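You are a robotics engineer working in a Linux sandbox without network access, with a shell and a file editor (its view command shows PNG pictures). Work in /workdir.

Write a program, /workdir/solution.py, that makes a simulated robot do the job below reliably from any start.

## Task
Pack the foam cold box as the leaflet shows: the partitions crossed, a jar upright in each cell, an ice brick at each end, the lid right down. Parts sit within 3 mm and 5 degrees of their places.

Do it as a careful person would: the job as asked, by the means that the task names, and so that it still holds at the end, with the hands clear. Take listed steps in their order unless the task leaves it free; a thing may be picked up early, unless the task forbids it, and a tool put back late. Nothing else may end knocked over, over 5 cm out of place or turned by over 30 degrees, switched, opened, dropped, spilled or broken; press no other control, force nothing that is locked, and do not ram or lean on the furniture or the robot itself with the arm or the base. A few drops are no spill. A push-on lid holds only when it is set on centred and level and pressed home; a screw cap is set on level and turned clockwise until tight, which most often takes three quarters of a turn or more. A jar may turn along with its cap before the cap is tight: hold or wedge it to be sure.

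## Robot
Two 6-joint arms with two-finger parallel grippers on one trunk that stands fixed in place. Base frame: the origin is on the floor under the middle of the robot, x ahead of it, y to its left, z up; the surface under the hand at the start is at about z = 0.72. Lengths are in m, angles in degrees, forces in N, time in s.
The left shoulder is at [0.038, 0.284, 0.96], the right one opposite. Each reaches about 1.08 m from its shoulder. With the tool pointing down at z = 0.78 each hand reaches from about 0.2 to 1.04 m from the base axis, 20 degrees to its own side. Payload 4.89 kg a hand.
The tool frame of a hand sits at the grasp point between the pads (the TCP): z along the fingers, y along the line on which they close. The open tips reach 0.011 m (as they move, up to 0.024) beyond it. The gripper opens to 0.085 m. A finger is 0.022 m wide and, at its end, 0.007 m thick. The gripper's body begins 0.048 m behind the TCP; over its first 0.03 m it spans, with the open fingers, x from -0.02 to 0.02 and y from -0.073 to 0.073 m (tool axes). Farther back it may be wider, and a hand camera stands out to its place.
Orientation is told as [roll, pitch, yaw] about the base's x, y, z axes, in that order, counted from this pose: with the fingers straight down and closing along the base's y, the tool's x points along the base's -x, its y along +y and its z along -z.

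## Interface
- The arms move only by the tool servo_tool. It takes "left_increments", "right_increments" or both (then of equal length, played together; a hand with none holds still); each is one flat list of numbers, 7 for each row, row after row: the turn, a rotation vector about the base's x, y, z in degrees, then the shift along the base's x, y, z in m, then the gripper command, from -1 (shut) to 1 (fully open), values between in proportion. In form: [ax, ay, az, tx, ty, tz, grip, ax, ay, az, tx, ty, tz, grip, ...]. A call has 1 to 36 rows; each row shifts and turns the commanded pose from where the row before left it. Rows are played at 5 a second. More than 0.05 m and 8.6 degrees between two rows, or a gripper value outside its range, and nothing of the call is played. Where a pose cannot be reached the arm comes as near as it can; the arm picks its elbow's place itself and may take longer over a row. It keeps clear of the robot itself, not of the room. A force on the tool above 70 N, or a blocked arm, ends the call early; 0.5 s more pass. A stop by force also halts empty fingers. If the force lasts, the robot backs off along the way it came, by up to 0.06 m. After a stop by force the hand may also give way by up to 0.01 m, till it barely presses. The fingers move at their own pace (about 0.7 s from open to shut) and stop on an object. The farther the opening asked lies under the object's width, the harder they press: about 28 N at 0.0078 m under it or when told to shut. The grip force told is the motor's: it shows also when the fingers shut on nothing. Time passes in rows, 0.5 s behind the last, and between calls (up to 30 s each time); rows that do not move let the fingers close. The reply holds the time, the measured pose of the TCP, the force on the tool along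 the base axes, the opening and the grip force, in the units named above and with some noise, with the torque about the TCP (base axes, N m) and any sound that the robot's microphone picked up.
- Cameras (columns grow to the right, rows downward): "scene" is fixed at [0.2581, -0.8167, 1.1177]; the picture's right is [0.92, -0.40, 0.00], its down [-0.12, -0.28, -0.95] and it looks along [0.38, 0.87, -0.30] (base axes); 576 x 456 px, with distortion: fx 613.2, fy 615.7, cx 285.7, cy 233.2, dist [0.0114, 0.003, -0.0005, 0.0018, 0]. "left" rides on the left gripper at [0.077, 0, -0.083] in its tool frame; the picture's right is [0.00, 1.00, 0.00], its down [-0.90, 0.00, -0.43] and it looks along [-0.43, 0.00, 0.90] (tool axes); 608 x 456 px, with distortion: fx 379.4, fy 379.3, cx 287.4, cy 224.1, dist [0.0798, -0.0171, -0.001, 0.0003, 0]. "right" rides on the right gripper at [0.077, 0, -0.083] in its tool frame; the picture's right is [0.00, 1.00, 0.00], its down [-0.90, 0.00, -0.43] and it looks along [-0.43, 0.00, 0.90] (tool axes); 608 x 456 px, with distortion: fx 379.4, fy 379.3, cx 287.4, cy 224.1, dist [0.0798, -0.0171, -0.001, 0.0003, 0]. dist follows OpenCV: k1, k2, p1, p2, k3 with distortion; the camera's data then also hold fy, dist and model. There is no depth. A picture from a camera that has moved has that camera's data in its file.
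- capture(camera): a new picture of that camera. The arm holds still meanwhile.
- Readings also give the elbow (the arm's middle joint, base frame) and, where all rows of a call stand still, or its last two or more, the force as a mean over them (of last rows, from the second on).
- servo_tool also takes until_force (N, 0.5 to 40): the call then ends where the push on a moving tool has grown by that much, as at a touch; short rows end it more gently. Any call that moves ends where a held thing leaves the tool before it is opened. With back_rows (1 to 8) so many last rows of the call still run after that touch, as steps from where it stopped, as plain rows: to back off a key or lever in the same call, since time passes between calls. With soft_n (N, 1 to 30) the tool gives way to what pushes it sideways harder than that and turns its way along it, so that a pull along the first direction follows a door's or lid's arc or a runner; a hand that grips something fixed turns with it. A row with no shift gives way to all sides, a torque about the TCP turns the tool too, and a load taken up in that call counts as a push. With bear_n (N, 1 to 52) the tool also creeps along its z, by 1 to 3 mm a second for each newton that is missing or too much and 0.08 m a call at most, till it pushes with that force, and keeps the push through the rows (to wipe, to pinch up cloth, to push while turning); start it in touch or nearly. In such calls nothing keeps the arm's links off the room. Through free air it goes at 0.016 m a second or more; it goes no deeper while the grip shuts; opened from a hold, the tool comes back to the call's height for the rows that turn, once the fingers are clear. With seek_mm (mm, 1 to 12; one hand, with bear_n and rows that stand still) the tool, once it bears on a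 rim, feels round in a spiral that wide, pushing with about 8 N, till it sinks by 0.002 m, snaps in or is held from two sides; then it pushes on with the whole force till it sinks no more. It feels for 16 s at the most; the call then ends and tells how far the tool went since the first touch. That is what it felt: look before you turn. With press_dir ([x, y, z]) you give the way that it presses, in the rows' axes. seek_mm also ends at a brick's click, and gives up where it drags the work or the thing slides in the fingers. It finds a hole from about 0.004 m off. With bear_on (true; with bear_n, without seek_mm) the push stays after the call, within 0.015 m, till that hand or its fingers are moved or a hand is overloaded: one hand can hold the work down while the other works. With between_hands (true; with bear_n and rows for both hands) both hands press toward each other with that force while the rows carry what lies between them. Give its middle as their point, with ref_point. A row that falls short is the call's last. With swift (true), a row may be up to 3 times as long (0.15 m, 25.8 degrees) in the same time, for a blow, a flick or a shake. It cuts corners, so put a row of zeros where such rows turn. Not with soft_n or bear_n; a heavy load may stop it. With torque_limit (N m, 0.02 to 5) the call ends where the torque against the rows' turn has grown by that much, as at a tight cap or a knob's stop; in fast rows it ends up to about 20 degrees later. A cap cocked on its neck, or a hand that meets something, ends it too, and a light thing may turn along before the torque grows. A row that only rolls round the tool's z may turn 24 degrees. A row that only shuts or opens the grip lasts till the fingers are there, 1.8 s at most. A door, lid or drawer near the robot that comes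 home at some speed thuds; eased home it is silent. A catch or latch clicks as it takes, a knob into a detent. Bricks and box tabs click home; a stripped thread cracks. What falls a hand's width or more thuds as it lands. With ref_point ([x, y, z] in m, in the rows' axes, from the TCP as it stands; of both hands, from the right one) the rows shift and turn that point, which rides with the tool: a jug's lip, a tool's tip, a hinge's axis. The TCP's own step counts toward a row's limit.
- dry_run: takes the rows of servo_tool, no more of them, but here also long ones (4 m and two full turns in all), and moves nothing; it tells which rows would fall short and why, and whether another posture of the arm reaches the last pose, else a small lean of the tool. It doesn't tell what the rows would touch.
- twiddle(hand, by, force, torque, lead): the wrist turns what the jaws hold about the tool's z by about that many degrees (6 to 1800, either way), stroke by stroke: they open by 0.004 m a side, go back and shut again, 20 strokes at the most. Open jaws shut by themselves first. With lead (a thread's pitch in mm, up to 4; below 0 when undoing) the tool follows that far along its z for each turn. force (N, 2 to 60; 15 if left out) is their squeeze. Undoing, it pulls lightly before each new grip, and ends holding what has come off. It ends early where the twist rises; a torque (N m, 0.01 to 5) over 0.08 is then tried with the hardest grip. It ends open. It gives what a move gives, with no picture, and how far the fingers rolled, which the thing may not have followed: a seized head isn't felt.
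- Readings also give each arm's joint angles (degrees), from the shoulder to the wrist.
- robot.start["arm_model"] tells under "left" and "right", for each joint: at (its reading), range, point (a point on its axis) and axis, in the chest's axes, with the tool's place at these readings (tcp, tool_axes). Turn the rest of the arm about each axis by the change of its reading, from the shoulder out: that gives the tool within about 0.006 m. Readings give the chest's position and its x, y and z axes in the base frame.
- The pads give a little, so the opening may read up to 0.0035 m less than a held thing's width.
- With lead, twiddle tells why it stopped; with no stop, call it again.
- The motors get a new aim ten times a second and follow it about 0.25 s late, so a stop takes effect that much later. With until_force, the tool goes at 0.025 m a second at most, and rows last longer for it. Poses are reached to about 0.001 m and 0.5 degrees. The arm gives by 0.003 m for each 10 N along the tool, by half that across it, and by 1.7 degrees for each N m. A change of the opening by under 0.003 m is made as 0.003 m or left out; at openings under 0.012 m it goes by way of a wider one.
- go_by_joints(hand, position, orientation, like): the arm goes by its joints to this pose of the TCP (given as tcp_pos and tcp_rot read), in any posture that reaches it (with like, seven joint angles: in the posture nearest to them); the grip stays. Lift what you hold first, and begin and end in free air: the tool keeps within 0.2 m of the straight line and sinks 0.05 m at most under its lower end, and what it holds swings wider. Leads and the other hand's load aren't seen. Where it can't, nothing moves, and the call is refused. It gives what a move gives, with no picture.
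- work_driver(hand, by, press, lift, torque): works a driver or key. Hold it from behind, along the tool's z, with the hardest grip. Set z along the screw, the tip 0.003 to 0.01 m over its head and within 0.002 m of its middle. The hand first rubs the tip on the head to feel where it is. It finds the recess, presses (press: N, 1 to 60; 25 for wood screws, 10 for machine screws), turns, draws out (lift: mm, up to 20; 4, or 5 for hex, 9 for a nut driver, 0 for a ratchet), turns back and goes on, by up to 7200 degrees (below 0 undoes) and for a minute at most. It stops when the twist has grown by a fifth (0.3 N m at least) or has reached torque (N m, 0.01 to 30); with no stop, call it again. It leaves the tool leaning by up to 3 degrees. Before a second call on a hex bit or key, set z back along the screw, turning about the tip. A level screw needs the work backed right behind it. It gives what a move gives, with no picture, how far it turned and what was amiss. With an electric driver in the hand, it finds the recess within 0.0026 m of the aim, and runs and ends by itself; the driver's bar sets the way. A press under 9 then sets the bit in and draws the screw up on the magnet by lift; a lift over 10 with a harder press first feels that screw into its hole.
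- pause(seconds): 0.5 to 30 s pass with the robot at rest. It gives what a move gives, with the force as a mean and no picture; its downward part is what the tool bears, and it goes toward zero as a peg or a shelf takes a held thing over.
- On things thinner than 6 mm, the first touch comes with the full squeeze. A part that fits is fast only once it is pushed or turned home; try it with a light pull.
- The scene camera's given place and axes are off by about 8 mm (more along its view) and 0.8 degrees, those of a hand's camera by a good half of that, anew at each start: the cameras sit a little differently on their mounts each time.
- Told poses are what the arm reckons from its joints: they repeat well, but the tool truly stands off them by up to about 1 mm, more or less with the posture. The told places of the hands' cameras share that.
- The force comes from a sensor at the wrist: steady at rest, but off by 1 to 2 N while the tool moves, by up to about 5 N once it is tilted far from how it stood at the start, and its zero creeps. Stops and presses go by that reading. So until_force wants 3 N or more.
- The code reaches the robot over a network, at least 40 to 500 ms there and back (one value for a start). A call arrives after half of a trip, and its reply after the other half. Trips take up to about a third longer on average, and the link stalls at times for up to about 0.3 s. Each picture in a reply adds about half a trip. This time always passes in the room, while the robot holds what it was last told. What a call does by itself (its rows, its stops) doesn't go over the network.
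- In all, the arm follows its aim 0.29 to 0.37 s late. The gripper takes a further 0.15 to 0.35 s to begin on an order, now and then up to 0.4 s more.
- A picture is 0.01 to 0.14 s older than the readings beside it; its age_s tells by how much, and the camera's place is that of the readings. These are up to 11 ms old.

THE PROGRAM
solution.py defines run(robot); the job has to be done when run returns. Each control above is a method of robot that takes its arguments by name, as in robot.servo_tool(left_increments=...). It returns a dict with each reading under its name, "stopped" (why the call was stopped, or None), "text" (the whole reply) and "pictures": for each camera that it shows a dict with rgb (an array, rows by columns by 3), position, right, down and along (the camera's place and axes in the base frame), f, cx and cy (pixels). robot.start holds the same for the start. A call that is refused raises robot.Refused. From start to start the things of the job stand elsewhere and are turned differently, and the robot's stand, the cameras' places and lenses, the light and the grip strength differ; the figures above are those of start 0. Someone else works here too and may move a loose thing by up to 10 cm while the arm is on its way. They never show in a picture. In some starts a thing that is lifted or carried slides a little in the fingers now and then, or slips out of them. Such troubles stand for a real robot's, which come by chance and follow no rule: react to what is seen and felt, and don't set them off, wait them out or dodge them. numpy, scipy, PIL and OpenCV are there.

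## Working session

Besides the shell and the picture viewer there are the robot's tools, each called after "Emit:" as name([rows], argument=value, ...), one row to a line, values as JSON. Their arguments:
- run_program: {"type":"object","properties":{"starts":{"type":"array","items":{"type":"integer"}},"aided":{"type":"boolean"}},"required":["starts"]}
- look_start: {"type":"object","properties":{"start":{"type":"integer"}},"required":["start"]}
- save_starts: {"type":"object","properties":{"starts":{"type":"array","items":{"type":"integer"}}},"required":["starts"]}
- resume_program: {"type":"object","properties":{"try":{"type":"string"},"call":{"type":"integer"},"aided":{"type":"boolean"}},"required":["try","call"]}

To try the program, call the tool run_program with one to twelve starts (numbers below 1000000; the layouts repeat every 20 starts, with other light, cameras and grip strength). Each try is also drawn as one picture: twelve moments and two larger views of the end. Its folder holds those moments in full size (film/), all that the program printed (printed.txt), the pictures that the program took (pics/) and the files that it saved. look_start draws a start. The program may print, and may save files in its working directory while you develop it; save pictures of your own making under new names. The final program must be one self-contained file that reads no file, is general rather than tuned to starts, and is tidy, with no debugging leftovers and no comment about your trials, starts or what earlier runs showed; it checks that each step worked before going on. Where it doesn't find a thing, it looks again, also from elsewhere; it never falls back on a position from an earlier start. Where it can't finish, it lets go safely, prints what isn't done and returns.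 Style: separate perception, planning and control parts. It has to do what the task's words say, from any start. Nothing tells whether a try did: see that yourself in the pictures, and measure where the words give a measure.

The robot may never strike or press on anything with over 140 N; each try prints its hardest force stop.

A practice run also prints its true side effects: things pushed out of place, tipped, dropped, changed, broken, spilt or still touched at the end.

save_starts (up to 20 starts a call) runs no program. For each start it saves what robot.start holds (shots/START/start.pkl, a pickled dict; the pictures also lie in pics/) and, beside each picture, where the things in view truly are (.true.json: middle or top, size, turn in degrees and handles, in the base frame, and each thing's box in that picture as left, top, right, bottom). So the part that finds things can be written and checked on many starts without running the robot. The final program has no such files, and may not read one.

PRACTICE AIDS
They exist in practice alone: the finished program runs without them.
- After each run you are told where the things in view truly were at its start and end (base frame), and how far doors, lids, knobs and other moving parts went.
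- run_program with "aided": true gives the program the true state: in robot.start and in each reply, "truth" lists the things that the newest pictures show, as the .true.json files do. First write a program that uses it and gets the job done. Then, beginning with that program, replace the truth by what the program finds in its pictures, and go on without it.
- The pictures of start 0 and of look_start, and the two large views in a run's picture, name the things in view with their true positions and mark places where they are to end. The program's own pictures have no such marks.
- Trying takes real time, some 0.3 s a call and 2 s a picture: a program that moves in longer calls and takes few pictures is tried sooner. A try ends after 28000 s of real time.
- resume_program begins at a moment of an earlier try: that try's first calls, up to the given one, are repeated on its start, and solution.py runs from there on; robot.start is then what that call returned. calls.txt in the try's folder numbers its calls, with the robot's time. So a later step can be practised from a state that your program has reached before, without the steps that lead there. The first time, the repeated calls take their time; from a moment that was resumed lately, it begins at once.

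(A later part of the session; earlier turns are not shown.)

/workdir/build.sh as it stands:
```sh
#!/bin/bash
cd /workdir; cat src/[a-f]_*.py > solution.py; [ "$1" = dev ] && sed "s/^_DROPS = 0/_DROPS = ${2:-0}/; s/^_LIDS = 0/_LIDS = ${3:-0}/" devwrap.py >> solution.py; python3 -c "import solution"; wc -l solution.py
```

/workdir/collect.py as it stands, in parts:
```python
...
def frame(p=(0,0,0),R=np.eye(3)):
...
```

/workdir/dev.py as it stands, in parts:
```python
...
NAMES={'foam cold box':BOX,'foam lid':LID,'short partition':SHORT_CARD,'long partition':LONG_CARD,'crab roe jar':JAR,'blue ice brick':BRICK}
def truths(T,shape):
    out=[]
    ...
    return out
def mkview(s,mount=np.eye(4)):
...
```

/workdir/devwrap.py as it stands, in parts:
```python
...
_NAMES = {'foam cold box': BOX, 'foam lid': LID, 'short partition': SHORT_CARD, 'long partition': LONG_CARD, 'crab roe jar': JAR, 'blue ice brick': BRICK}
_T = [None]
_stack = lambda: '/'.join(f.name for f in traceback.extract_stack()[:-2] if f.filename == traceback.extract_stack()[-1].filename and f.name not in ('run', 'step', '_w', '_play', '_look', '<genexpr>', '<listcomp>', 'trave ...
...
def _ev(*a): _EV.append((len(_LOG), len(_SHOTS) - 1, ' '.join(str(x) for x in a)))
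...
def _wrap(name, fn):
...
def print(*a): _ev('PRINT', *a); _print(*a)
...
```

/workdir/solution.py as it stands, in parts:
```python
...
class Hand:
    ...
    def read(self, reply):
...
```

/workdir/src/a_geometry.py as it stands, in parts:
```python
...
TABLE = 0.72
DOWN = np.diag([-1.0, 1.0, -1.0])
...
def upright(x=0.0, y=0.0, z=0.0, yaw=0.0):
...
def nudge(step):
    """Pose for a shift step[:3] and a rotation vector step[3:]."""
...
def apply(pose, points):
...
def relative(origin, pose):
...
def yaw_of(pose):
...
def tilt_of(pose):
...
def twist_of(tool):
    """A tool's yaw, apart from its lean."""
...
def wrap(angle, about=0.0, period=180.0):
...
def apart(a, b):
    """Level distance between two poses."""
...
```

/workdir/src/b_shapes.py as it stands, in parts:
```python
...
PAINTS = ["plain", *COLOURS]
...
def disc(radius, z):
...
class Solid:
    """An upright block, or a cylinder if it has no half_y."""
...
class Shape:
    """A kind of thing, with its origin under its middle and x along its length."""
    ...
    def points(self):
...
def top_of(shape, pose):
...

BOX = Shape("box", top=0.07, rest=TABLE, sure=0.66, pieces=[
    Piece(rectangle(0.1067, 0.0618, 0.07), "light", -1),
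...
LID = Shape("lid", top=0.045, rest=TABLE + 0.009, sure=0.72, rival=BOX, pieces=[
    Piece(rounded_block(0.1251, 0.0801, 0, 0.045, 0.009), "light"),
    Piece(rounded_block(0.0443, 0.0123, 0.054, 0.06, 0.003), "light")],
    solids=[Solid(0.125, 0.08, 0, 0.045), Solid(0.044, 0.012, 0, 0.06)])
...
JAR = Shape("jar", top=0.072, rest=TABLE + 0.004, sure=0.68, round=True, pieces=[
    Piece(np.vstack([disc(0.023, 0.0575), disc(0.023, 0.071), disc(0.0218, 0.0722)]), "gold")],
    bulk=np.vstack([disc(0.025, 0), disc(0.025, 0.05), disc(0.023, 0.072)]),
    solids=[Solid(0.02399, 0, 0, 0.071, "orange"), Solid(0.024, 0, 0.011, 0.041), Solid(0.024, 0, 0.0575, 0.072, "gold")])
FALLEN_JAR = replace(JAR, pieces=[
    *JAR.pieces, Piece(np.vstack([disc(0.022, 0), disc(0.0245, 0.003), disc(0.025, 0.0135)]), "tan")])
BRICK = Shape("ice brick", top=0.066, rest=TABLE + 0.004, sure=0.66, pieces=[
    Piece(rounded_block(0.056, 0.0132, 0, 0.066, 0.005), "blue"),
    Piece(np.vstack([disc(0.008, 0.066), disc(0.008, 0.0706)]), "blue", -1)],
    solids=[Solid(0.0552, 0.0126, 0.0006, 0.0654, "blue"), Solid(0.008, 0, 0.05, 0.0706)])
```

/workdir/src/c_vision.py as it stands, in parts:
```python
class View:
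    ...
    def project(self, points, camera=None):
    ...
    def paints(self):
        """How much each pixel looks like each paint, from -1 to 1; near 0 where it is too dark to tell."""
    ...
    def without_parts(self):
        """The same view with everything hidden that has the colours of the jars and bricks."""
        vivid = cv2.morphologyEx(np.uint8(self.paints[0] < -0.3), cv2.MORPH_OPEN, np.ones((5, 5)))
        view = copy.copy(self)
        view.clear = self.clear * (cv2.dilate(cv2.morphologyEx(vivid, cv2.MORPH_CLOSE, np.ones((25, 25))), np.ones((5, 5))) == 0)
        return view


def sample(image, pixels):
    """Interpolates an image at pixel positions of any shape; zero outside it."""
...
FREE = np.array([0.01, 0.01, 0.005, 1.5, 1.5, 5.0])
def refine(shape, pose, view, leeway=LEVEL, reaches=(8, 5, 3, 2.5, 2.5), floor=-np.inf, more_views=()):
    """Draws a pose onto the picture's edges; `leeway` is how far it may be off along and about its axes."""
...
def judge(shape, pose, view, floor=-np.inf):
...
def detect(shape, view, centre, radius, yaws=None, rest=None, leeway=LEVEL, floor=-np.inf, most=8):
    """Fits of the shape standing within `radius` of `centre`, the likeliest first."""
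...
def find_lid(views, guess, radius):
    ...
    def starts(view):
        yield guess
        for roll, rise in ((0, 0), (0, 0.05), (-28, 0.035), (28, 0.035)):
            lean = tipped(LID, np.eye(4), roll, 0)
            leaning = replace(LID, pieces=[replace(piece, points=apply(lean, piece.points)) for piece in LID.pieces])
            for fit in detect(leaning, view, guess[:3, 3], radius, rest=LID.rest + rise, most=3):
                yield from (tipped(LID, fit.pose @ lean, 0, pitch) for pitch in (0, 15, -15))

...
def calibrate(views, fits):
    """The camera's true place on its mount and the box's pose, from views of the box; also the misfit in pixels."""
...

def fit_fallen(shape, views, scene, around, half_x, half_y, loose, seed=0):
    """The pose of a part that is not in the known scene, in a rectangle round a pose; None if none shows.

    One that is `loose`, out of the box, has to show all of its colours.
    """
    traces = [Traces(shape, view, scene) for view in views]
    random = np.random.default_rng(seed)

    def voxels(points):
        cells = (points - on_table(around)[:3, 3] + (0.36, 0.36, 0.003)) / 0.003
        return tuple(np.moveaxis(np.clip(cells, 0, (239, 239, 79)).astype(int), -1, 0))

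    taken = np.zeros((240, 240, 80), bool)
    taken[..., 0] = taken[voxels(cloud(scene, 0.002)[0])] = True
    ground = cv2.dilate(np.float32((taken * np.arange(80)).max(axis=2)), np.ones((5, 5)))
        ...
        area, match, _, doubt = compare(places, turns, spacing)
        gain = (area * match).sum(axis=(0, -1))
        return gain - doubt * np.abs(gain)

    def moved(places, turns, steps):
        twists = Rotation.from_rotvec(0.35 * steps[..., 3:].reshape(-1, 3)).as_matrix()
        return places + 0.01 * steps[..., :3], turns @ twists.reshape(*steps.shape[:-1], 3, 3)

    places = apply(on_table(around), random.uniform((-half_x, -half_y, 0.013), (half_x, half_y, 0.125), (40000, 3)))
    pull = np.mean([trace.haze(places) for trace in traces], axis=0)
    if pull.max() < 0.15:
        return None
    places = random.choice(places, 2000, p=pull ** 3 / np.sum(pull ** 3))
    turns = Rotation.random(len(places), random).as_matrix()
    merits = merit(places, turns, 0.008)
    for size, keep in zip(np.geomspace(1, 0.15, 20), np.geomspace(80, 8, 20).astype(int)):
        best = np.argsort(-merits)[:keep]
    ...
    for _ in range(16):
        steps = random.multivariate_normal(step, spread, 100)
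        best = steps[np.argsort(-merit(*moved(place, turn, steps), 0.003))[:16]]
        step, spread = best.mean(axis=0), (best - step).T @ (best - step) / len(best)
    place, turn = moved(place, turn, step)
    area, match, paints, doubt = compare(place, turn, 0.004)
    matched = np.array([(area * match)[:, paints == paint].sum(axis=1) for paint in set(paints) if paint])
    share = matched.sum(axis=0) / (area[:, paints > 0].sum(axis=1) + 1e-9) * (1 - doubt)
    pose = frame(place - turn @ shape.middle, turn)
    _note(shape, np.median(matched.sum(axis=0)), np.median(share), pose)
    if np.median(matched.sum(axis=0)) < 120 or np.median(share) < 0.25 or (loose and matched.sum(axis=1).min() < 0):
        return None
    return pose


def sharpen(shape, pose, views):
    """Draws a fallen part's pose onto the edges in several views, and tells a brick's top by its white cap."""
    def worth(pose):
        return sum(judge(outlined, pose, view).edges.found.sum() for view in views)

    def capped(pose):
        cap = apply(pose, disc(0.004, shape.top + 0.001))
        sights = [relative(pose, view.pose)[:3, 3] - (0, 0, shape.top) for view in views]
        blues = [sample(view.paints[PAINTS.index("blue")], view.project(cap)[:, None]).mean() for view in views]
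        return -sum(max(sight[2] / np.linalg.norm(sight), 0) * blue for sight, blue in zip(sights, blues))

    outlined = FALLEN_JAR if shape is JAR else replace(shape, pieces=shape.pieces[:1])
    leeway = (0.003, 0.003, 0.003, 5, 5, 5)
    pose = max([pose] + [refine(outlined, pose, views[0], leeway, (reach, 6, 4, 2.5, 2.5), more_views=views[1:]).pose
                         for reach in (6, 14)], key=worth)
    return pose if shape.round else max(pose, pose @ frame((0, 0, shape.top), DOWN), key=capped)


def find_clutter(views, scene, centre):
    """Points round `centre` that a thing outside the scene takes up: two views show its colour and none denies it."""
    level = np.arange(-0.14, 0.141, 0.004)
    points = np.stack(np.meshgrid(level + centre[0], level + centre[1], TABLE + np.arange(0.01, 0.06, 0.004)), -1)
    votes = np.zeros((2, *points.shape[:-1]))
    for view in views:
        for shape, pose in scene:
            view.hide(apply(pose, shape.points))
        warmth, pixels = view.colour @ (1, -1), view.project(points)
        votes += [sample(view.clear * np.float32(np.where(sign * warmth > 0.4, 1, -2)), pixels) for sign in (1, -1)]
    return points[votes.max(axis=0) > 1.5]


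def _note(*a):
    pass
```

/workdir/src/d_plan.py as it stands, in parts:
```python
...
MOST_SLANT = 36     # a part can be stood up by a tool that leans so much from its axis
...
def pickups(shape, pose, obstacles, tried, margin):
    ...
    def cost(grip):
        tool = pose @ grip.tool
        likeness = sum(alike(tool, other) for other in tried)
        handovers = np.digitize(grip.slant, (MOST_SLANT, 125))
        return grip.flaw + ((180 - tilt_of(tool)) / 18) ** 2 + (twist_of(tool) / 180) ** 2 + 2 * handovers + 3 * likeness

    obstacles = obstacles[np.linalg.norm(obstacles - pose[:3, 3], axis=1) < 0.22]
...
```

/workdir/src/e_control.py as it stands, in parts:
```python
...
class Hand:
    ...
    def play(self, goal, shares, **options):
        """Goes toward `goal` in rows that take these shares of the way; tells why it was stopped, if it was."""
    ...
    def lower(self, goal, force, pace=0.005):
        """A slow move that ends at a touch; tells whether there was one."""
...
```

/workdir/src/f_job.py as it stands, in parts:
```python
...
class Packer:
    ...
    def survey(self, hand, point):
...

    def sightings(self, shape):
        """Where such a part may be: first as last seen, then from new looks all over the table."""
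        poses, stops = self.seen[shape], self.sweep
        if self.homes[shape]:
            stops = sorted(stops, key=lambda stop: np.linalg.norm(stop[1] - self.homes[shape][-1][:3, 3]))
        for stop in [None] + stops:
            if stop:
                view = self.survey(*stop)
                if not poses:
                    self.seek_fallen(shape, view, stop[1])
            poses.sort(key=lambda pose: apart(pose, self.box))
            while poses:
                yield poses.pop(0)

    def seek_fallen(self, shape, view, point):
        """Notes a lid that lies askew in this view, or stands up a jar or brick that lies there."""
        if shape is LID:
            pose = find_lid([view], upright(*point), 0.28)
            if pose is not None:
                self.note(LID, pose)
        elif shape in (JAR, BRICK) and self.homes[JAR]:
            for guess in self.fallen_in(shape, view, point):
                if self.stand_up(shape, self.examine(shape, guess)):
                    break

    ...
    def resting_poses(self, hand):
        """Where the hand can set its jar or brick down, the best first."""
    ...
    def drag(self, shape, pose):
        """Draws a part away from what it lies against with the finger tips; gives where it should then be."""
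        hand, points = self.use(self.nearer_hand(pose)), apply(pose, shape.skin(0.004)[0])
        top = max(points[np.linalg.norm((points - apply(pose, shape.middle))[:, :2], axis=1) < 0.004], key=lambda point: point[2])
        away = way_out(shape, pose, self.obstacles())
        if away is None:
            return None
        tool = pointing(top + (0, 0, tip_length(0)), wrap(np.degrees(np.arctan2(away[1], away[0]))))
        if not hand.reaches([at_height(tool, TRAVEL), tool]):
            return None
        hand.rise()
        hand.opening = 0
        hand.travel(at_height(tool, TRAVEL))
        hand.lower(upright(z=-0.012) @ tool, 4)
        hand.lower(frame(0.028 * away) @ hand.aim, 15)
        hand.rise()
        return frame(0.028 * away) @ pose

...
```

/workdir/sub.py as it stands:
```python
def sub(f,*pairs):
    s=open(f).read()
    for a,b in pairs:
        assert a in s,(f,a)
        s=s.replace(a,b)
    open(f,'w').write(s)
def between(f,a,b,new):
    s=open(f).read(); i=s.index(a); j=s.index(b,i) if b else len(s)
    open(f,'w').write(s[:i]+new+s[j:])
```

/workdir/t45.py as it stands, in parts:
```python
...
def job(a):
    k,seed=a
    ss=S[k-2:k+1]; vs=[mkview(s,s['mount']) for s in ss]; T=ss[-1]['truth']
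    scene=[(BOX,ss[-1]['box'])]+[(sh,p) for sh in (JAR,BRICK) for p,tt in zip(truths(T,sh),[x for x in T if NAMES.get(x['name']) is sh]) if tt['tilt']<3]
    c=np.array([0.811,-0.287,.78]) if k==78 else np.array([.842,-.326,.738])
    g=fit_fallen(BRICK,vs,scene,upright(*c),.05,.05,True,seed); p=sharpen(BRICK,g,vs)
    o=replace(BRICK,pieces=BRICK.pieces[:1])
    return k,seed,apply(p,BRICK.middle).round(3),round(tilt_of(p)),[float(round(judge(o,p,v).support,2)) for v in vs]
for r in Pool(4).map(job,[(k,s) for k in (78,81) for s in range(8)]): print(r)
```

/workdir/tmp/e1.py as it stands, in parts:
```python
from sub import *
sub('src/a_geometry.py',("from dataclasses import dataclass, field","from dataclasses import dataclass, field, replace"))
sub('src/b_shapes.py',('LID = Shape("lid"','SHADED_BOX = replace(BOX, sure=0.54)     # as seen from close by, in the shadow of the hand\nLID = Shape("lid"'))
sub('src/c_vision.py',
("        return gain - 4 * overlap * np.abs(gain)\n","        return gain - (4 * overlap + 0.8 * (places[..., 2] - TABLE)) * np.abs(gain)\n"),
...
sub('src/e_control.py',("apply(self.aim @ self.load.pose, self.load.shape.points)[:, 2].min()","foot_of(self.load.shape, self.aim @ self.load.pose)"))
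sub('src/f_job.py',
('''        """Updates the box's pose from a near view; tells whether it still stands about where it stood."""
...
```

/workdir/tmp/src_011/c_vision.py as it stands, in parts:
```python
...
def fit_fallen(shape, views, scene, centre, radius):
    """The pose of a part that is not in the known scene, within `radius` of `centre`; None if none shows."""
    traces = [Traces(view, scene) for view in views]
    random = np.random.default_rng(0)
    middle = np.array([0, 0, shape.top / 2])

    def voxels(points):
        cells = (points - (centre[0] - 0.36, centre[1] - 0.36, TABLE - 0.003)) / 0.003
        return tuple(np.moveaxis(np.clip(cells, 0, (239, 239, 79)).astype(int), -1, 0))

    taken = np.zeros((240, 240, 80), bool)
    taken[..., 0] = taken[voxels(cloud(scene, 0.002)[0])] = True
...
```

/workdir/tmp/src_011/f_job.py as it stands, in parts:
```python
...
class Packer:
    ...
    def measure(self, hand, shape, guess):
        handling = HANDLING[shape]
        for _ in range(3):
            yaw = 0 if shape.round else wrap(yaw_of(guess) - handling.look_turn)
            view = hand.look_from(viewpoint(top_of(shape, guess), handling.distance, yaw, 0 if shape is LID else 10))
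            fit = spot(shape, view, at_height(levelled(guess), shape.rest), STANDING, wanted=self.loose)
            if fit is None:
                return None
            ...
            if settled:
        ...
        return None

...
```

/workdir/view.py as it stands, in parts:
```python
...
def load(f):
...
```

```bash
cd /workdir && PYTHONPATH=. python3 - <<'EOF'
from sub import *
sub('src/c_vision.py',("half_y, loose, seed=0):","half_y, loose, ceiling=0.125):"),("default_rng(seed)","default_rng(0)"),
("""    One that is `loose`, out of the box, has to show all of its colours.
""","""    One that is `loose`, out of the box, has to show all of its colours. Its middle is at most `ceiling` over the table.
"""),
("""        return places + 0.01 * steps[..., :3], turns @ twists.reshape(*steps.shape[:-1], 3, 3)
""","""        places = np.minimum(places + 0.01 * steps[..., :3], (np.inf, np.inf, TABLE + ceiling))
        return places, turns @ twists.reshape(*steps.shape[:-1], 3, 3)
"""),
("(half_x, half_y, 0.125), (40000, 3))","(half_x, half_y, ceiling), (40000, 3))"),
)
EOF
sed -i 's/True,seed)/True,[.125,.026,.028,.03,.032,.034][seed])/; s/range(8)/range(6)/; s/Pool(4)/Pool(2)/' t45.py; OMP_NUM_THREADS=1 python3 t45.py
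```

```text
(78, 0, array([ 0.842, -0.327,  0.744]), 81, [0.86, 0.89, 0.73])
(78, 1, array([ 0.842, -0.327,  0.744]), 81, [0.85, 0.89, 0.73])
(78, 2, array([ 0.842, -0.327,  0.744]), 81, [0.85, 0.89, 0.73])
(78, 3, array([ 0.842, -0.327,  0.745]), 83, [0.82, 0.9, 0.73])
(78, 4, array([ 0.842, -0.327,  0.744]), 82, [0.85, 0.9, 0.74])
(78, 5, array([ 0.842, -0.326,  0.745]), 79, [0.82, 0.9, 0.71])
(81, 0, array([ 0.841, -0.327,  0.743]), 84, [0.76, 0.89, 0.89])
(81, 1, array([ 0.806, -0.295,  0.746]), 112, [0.28, 0.2, 0.14])
(81, 2, array([ 0.841, -0.327,  0.743]), 85, [0.74, 0.89, 0.88])
(81, 3, array([ 0.841, -0.327,  0.743]), 85, [0.75, 0.87, 0.89])
(81, 4, array([ 0.806, -0.295,  0.751]), 115, [0.26, 0.16, 0.14])
(81, 5, array([ 0.804, -0.288,  0.754]), 110, [0.33, 0.16, 0.16])
```

```bash
cd /workdir && cp tmp/src_034/c_vision.py src/c_vision.py && PYTHONPATH=. python3 - <<'EOF'
from sub import *
between('src/c_vision.py',"def sharpen(","def find_clutter",'''def flat_bricks(views, centre):
    """Poses of bricks that may lie on a broad face near `centre`, by their outlines alone."""
    lying = nudge((0, 0, 0.013, 90, 0, 0)) @ frame(-BRICK.middle)
    shape = replace(turned(FALLEN_BRICK, lying), top=0.026)
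    return [fit.pose @ lying for view in views for fit in detect(shape, view, centre, 0.04, leeway=FREE, most=1)]


def sharpen(shape, pose, views):
    """Draws a fallen part's pose onto the edges in several views, and tells a brick's top by its white cap.

    By their colour, two bricks that lie side by side may pass for one across both; their outlines tell them apart.
    """
    def drawn(poses):
        fits = (refine(outlined, pose, views[0], leeway, (reach, 6, 4, 2.5, 2.5), more_views=views[1:])
                for pose in poses for reach in (6, 14))
        best = max(poses + [fit.pose for fit in fits],
                   key=lambda pose: sum(judge(outlined, pose, view).edges.found.sum() for view in views))
        return best, np.mean([judge(outlined, best, view).support for view in views])

    def capped(pose):
        cap = apply(pose, disc(0.004, shape.top + 0.001))
        sights = [relative(pose, view.pose)[:3, 3] - (0, 0, shape.top) for view in views]
        blues = [sample(view.paints[PAINTS.index("blue")], view.project(cap)[:, None]).mean() for view in views]
        return -sum(max(sight[2] / np.linalg.norm(sight), 0) * blue for sight, blue in zip(sights, blues))

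    outlined, leeway = FALLEN_JAR if shape is JAR else FALLEN_BRICK, (0.003, 0.003, 0.003, 5, 5, 5)
    pose, support = drawn([pose])
    if shape is JAR:
        return pose
    if support < 0.5:
        flat, support = drawn([pose] + flat_bricks(views, apply(pose, shape.middle)))
        pose = drawn([flat])[0] if support > 0.6 else pose
    return max(pose, pose @ frame((0, 0, shape.top), DOWN), key=capped)


''')
sub('src/c_vision.py',("""            leaning = replace(LID, pieces=[replace(piece, points=apply(lean, piece.points)) for piece in LID.pieces])
            for fit in detect(leaning, view,""","""            for fit in detect(turned(LID, lean), view,"""))
sub('src/b_shapes.py',('''BOX = Shape("box"''','''def turned(shape, pose):
    """The shape with its outline as it is at this pose."""
    return replace(shape, pieces=[replace(piece, points=apply(pose, piece.points)) for piece in shape.pieces])


BOX = Shape("box"'''),
('''Solid(0.008, 0, 0.05, 0.0706)])
''','''Solid(0.008, 0, 0.05, 0.0706)])
FALLEN_BRICK = replace(BRICK, pieces=BRICK.pieces[:1])
'''))
sub('src/f_job.py',("""        hand.lower(frame(0.028 * away) @ hand.aim, 15)
""","""        hand.play(frame(0.028 * away) @ hand.aim, np.full(8, 1 / 8), bear_n=7)
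"""),
("""        hand.lower(upright(z=-0.012) @ tool, 4)
        hand.play(frame(0.028 * away) @ hand.aim, np.full(8, 1 / 8), bear_n=7)
""","""        if hand.lower(upright(z=-0.012) @ tool, 4):
            hand.play(frame(0.028 * away) @ hand.aim, np.full(8, 1 / 8), bear_n=7)
"""))
EOF
cat > t45.py <<'EOF'
from dev import *
import json
from multiprocessing import Pool
m=pickle.load(open('runs/034_start87/meta.pkl','rb')); S=m['shots']
fs=sorted(glob.glob('runs/037_start87/pics/*.png'))[1:]
for s,f in zip(S[75:82],fs):
    s['file']=f; j=json.load(open(f[:-3]+'json')); s['pic'].update({k:j[k] for k in ('position','right','down','along') if k in j})
def job(a):
    k,seed=a
    ss=S[k-2:k+1]; vs=[mkview(s,s['mount']) for s in ss]; T=ss[-1]['truth']
    scene=[(BOX,ss[-1]['box'])]+[(sh,p) for sh in (JAR,BRICK) for p,tt in zip(truths(T,sh),[x for x in T if NAMES.get(x['name']) is sh]) if tt['tilt']<3]
    c=np.array([0.811,-0.287,.78]) if k==78 else np.array([.842,-.326,.738])
    g=fit_fallen(BRICK,vs,scene,upright(*c+seed*1e-3),.05,.05,True); t0=time.time(); p=sharpen(BRICK,g,vs)
    return k,seed,apply(g,BRICK.middle).round(3),apply(p,BRICK.middle).round(3),round(tilt_of(p)),[float(round(judge(FALLEN_BRICK,p,v).support,2)) for v in vs],round(time.time()-t0,1)
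for r in Pool(2).map(job,[(k,s) for k in (81,) for s in range(10)]): print(r)
EOF
OMP_NUM_THREADS=1 python3 t45.py; python3 showlog.py runs/034_start16 0 9999 '^   .*(PRINT|pickup|examine|handover|measure.*brick)' | cut -c1-200 | tail -30
```

```text
(81, 0, array([ 0.841, -0.328,  0.746]), array([ 0.841, -0.327,  0.743]), 84, [0.76, 0.89, 0.89], 0.1)
(81, 1, array([ 0.841, -0.327,  0.744]), array([ 0.841, -0.327,  0.743]), 85, [0.75, 0.87, 0.88], 0.1)
(81, 2, array([ 0.808, -0.291,  0.764]), array([ 0.842, -0.326,  0.743]), 82, [0.81, 0.87, 0.84], 0.3)
(81, 3, array([ 0.817, -0.308,  0.771]), array([ 0.842, -0.326,  0.744]), 80, [0.79, 0.87, 0.95], 0.3)
(81, 4, array([ 0.841, -0.328,  0.745]), array([ 0.841, -0.327,  0.743]), 85, [0.76, 0.86, 0.89], 0.1)
(81, 5, array([ 0.817, -0.308,  0.771]), array([ 0.842, -0.326,  0.744]), 80, [0.81, 0.85, 0.95], 0.4)
(81, 6, array([ 0.814, -0.31 ,  0.769]), array([ 0.841, -0.327,  0.743]), 85, [0.74, 0.89, 0.87], 0.4)
(81, 7, array([ 0.816, -0.308,  0.772]), array([ 0.842, -0.326,  0.744]), 80, [0.82, 0.84, 0.96], 0.4)
(81, 8, array([ 0.816, -0.308,  0.77 ]), array([ 0.842, -0.326,  0.744]), 79, [0.88, 0.83, 0.95], 0.3)
(81, 9, array([ 0.816, -0.308,  0.771]), array([ 0.842, -0.326,  0.744]), 80, [0.81, 0.84, 0.96], 0.3)
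   [44] PRINT Setback-dropper jar take/rise/move/play/servo_tool 4 13
   [44] PRINT Setback: the jar slipped out of the fingers.
   [63] spot take/measure ice brick v1.00 s0.99 w0.99 err [-0.1, -1.1, 0.6, 0.4]
   [64] PRINT Setback-dropper ice brick insert/move/play/servo_tool 0 22
   [64] PRINT Setback: the ice brick slipped out of the fingers.
   [68] spot take/measure ice brick v1.00 s0.98 w0.98 err [-0.7, -1.0, 0.5, 0.5]
   [75] spot take/measure ice brick None
   [77] spot take/measure ice brick None
   [79] spot take/measure ice brick None
   [81] spot take/measure ice brick None
   [83] spot take/measure ice brick None
   [85] spot take/measure ice brick None
   [87] spot take/measure ice brick None
   [94] PRINT Setback: no ice brick is to be seen within reach.
   [99] spot take/measure ice brick None
   [101] spot take/measure ice brick None
   [103] spot take/measure ice brick None
   [105] spot take/measure ice brick None
   [107] spot take/measure ice brick None
   [109] spot take/measure ice brick None
   [113] fallen take/sightings/seek_fallen/examine/fit_fallen ice brick m3130 s0.60 [ 0.797 -0.267  0.76 ] tilt 11 ('err', array([ 0., -1., -5.]), 6)
   [113] pickup right lean 6 twist 19 slant 0 0.026 0.044 [-0.     0.     0.021]
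   [114] spot take/measure ice brick v1.00 s1.00 w1.00 err [-0.3, -0.4, 0.3, 0.9]
   [128] PRINT Done: the box is packed and the lid is right down.
```

```bash
cd /workdir && PYTHONPATH=. python3 - <<'EOF'
from sub import *
between('src/f_job.py',"    def sightings(","    def seek_fallen",'''    def noted(self, shape):
        """Gives out the noted poses of such parts, the nearest to the box first."""
        poses = self.seen[shape]
        poses.sort(key=lambda pose: apart(pose, self.box))
        while poses:
            yield poses.pop(0)

    def sightings(self, shape):
        """Where such a part may be: first as last seen, then from new looks all over the table."""
        yield from self.noted(shape)
        stops = self.sweep
        if self.homes[shape]:
            stops = sorted(stops, key=lambda stop: np.linalg.norm(stop[1] - self.homes[shape][-1][:3, 3]))
        for hand, point in stops:
            view = self.survey(hand, point)
            yield from self.noted(shape)
            self.seek_fallen(shape, view, point)
            yield from self.noted(shape)

''')
sub('src/c_vision.py',("    _note(shape, np.median(matched.sum(axis=0)), np.median(share), pose)\n",""),("\n\ndef _note(*a):\n    pass\n",""))
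sub('src/c_vision.py',("""    pose = frame(place - turn @ shape.middle, turn)
    if np.median(matched.sum(axis=0)) < 120 or np.median(share) < 0.25 or (loose and matched.sum(axis=1).min() < 0):
        return None
    return pose
""","""    if np.median(matched.sum(axis=0)) < 120 or np.median(share) < 0.25 or (loose and matched.sum(axis=1).min() < 0):
        return None
    return frame(place - turn @ shape.middle, turn)
"""))
between('devwrap.py',"def _note(","_cp = ",'''def _note(what, shape, pose):
    if pose is None: return
    c = apply(pose, shape.middle); T = [t for t in _T[0] or [] if _NAMES.get(t['name']) is shape]
    t = min(T, key=lambda t: np.linalg.norm(c - t['centre'])) if T else None
    _ev(what, _stack(), shape.name, c.round(3), 'tilt %.0f' % tilt_of(pose), t and ('err', ((c - t['centre']) * 1000).round(0), t['tilt']))
_wrap('fit_fallen', lambda r, shape, *a, **k: _note('fallen', shape, r))
_wrap('sharpen', lambda r, shape, *a, **k: _note('sharp', shape, r))
''')
EOF
tail -5 src/c_vision.py; ./build.sh; awk 'length>120 {print FILENAME": "FNR": "$0}' src/*.py; python3 -m pyflakes solution.py 2>&1 | head; cat summ.py
```

```text
        for shape, pose in scene:
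            view.hide(apply(pose, shape.points))
        warmth, pixels = view.colour @ (1, -1), view.project(points)
        votes += [sample(view.clear * np.float32(np.where(sign * warmth > 0.4, 1, -2)), pixels) for sign in (1, -1)]
    return points[votes.max(axis=0) > 1.5]
1846 solution.py
src/b_shapes.py: 134:     *[Piece(rectangle(0.004, 0.0278, 0.0495) + (x, y, 0), "light") for x in (-0.072, 0.072) for y in (-0.0322, 0.0322)]],
src/b_shapes.py: 153:     solids=[Solid(0.02399, 0, 0, 0.071, "orange"), Solid(0.024, 0, 0.011, 0.041), Solid(0.024, 0, 0.0575, 0.072, "gold")])
src/c_vision.py: 76:         view.clear = self.clear * (cv2.dilate(cv2.morphologyEx(vivid, cv2.MORPH_CLOSE, np.ones((25, 25))), np.ones((5, 5))) == 0)
src/d_plan.py: 28:     LONG_CARD: Handling(0.049, 0.016, (0.001, 0.005), release=0.018, distance=0.22, look_turn=90, along=-0.02, tolerance=0.005),
src/d_plan.py: 122:         solids += [Solid(half_x, (outer + thickness - inner) / 2, -0.05, tip - back, y=side * (outer + thickness + inner) / 2)
src/d_plan.py: 186:         return grip.flaw + ((180 - tilt_of(tool)) / 18) ** 2 + (twist_of(tool) / 180) ** 2 + 2 * handovers + 3 * likeness
src/d_plan.py: 236:     """Poses in which to set a part down on these spots, the best first: upright if the grip allows, else as it hangs."""
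src/f_job.py: 82:             hand.mount, box, misfit = min((calibrate(views[:left_out] + views[left_out + 1:], fits[:left_out] + fits[left_out + 1:])
src/f_job.py: 180:             station = top_of(shape, guess), handling.distance, 0 if shape.round else wrap(yaw_of(guess) - handling.look_turn)
src/f_job.py: 274:         others = (pose for pose in self.resting_poses(hand) if apart(pose, load.origin) > 0.03) if shape in (JAR, BRICK) else ()
src/f_job.py: 358:         return sorted(found, key=lambda pose: sum(apart(pose @ frame(shape.middle), tool) < 0.06 for tool in self.tried))
src/f_job.py: 450:         top = max(points[np.linalg.norm((points - apply(pose, shape.middle))[:, :2], axis=1) < 0.004], key=lambda point: point[2])
python3.13: No module named pyflakes
import pickle,sys,glob,re,numpy as np
NOM={'short partition':[(0,0)],'long partition':[(0,0)],'crab roe jar':[(a*34.8,b*30.8) for a in(-1,1) for b in(-1,1)],'blue ice brick':[(90.5,0),(-90.5,0)]}
def final(m):
    for s in m['shots'][::-1]:
        T=s['truth'] or []; b=[t for t in T if t['name']=='foam cold box']
        if b and 'look_into_box' in s['name']: break
    else: return ''
    b=b[0]; a=np.radians(b['yaw']); out=[]
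    for t in T:
        if t['name'] in NOM:
            d=(np.array(t['centre'])-b['centre'])*1000; u,v=d[0]*np.cos(a)+d[1]*np.sin(a),-d[0]*np.sin(a)+d[1]*np.cos(a)
            if abs(u)<130 and abs(v)<85:
                e=min(np.hypot(u-x,v-y) for x,y in NOM[t['name']]); z=d[2]-{'s':4,'l':4,'c':15,'b':14}[t['name'][0]]
                out.append('%s%.1f'%(t['name'][0],e)+('/z%.0f'%z if abs(z)>.5 else '')+('/t%d'%t['tilt'] if t['tilt']>1 else ''))
    return ' '.join(out)
for r in sorted(glob.glob('runs/%s_*'%sys.argv[1])):
    m=pickle.load(open(r+'/meta.pkl','rb'))
    ev=[t for _,_,t in m['ev']]
    print(r[5:],final(m),'| reseats',sum(l['tag'].startswith('reseat/shut_on/set') for l in m['log']),'clings',sum(t=='clings True' for t in ev),[t[6:] for t in ev if t.startswith('press')])
    if len(sys.argv)>2:
        for c,k,t in m['ev']:
            if t.startswith(('PRINT Set','CRASH')): print('    ',c,k,t[6:])
```

```bash
cd /workdir && PYTHONPATH=. python3 - <<'EOF'
from sub import *
s=open('src/a_geometry.py').read()
open('src/a_geometry.py','w').write('''"""Packs the foam cold box: two crossed partitions, four jars, two ice bricks and the lid.

The hand cameras are first calibrated on the box. Each round then looks into the box and does the
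next thing that is not yet right, so a part that was moved or has slipped is found and taken again.
"""

'''+s)
sub('src/b_shapes.py',
('''(x, y, 0), "light") for x in (-0.072, 0.072) for y in (-0.0322, 0.0322)]],''','''(x, y, 0), "light")
      for x in (-0.072, 0.072) for y in (-0.0322, 0.0322)]],'''),
('''Solid(0.024, 0, 0.011, 0.041), Solid(0.024''','''Solid(0.024, 0, 0.011, 0.041),
            Solid(0.024'''))
sub('src/c_vision.py',
('''        view = copy.copy(self)
        view.clear = self.clear * (cv2.dilate(cv2.morphologyEx(vivid, cv2.MORPH_CLOSE, np.ones((25, 25))), np.ones((5, 5))) == 0)
''','''        vivid = cv2.morphologyEx(vivid, cv2.MORPH_CLOSE, np.ones((25, 25)))
        view = copy.copy(self)
        view.clear = self.clear * (cv2.dilate(vivid, np.ones((5, 5))) == 0)
'''))
sub('src/d_plan.py',
('''look_turn=90, along=-0.02, tolerance=0.005),''','''look_turn=90, tolerance=0.005,
                        along=-0.02),'''),
('''        solids += [Solid(half_x, (outer + thickness - inner) / 2, -0.05, tip - back, y=side * (outer + thickness + inner) / 2)
                   for side in (-1, 1)]
''','''        half_y = (outer + thickness - inner) / 2
        solids += [Solid(half_x, half_y, -0.05, tip - back, y=side * (inner + half_y)) for side in (-1, 1)]
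'''),
('''        handovers = np.digitize(grip.slant, (MOST_SLANT, 125))
        return grip.flaw + ((180 - tilt_of(tool)) / 18) ** 2 + (twist_of(tool) / 180) ** 2 + 2 * handovers + 3 * likeness
''','''        passes = np.digitize(grip.slant, (MOST_SLANT, 125))
        awkwardness = ((180 - tilt_of(tool)) / 18) ** 2 + (twist_of(tool) / 180) ** 2
        return grip.flaw + awkwardness + 2 * passes + 3 * likeness
'''),
("Poses in which to set a part down on these spots, the best first: upright if the grip allows, else as it hangs.","Poses to set a part down in on these spots, the best first: upright if the grip allows, else as it hangs."))
sub('src/f_job.py',
('''            hand.mount, box, misfit = min((calibrate(views[:left_out] + views[left_out + 1:], fits[:left_out] + fits[left_out + 1:])
                                           for left_out in range(len(views))), key=lambda result: result[2])
''','''            all_but_one = itertools.combinations(zip(views, fits), len(views) - 1)
            hand.mount, box, misfit = min((calibrate(*zip(*kept)) for kept in all_but_one), key=lambda found: found[2])
'''),
('''            station = top_of(shape, guess), handling.distance, 0 if shape.round else wrap(yaw_of(guess) - handling.look_turn)
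''','''            yaw = 0 if shape.round else wrap(yaw_of(guess) - handling.look_turn)
            station = top_of(shape, guess), handling.distance, yaw
'''),
('''        others = (pose for pose in self.resting_poses(hand) if apart(pose, load.origin) > 0.03) if shape in (JAR, BRICK) else ()
''','''        spare = self.resting_poses(hand) if shape in (JAR, BRICK) else ()
        others = (pose for pose in spare if apart(pose, load.origin) > 0.03)
'''),
('''        return sorted(found, key=lambda pose: sum(apart(pose @ frame(shape.middle), tool) < 0.06 for tool in self.tried))
''','''        middle = frame(shape.middle)
        return sorted(found, key=lambda pose: sum(apart(pose @ middle, tool) < 0.06 for tool in self.tried))
'''),
('''        top = max(points[np.linalg.norm((points - apply(pose, shape.middle))[:, :2], axis=1) < 0.004], key=lambda point: point[2])
''','''        central = points[np.linalg.norm((points - apply(pose, shape.middle))[:, :2], axis=1) < 0.004]
        top = central[central[:, 2].argmax()]
'''))
EOF
./build.sh; awk 'length>120 {print FILENAME": "FNR": "$0}' src/*.py
python3 - <<'EOF'
import ast,re,collections
s=open('/workdir/solution.py').read(); t=ast.parse(s)
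names=[n.name for n in ast.walk(t) if isinstance(n,(ast.FunctionDef,ast.ClassDef))]+[x.id for n in t.body if isinstance(n,ast.Assign) for x in n.targets if isinstance(x,ast.Name)]
print([n for n in names if len(re.findall(r'\b%s\b'%n,s))<2])
import builtins,symtable,solution
def walk(tb):
    for sy in tb.get_symbols():
        if sy.is_global() and sy.is_referenced() and not hasattr(solution,sy.get_name()) and not hasattr(builtins,sy.get_name()): print('undefined',tb.get_name(),sy.get_name())
        if tb.get_type()=='function' and sy.is_local() and not sy.is_referenced() and not sy.get_name().startswith(('_','.')) and not any(sy.get_name() in [f.get_name() for f in c.get_symbols() if f.is_free()] for c in tb.get_children()): print('unused',tb.get_name(),sy.get_name())
    for c in tb.get_children(): walk(c)
walk(symtable.symtable(s,'s','exec'))
EOF
grep -n -i 'truth\|open(\|pickle\|debug' solution.py; cp -r src tmp/src_038
```

```text
1861 solution.py
[]
undefined top x
undefined top y
undefined top side
undefined top solid
unused rectangle half_y
unused rectangle z
unused rounded_block corner
unused distance_to points
unused turned pose
unused genexpr trial
unused lambda pose
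unused search radius
unused search most
unused misfits mount
unused misfits box
unused cloud spacing
unused fit_fallen match
unused flat_bricks centre
unused flat_bricks shape
unused capped cap
unused find_clutter warmth
unused find_clutter pixels
unused gripper tip
unused gripper half_x
unused gripper back
unused gripper half_y
unused grips_on flaw
unused handovers half
unused step self
unused increments command
unused forget pose
unused shut_on self
unused let_go self
unused push_home self
unused examine hand
unused free_spots rack
```

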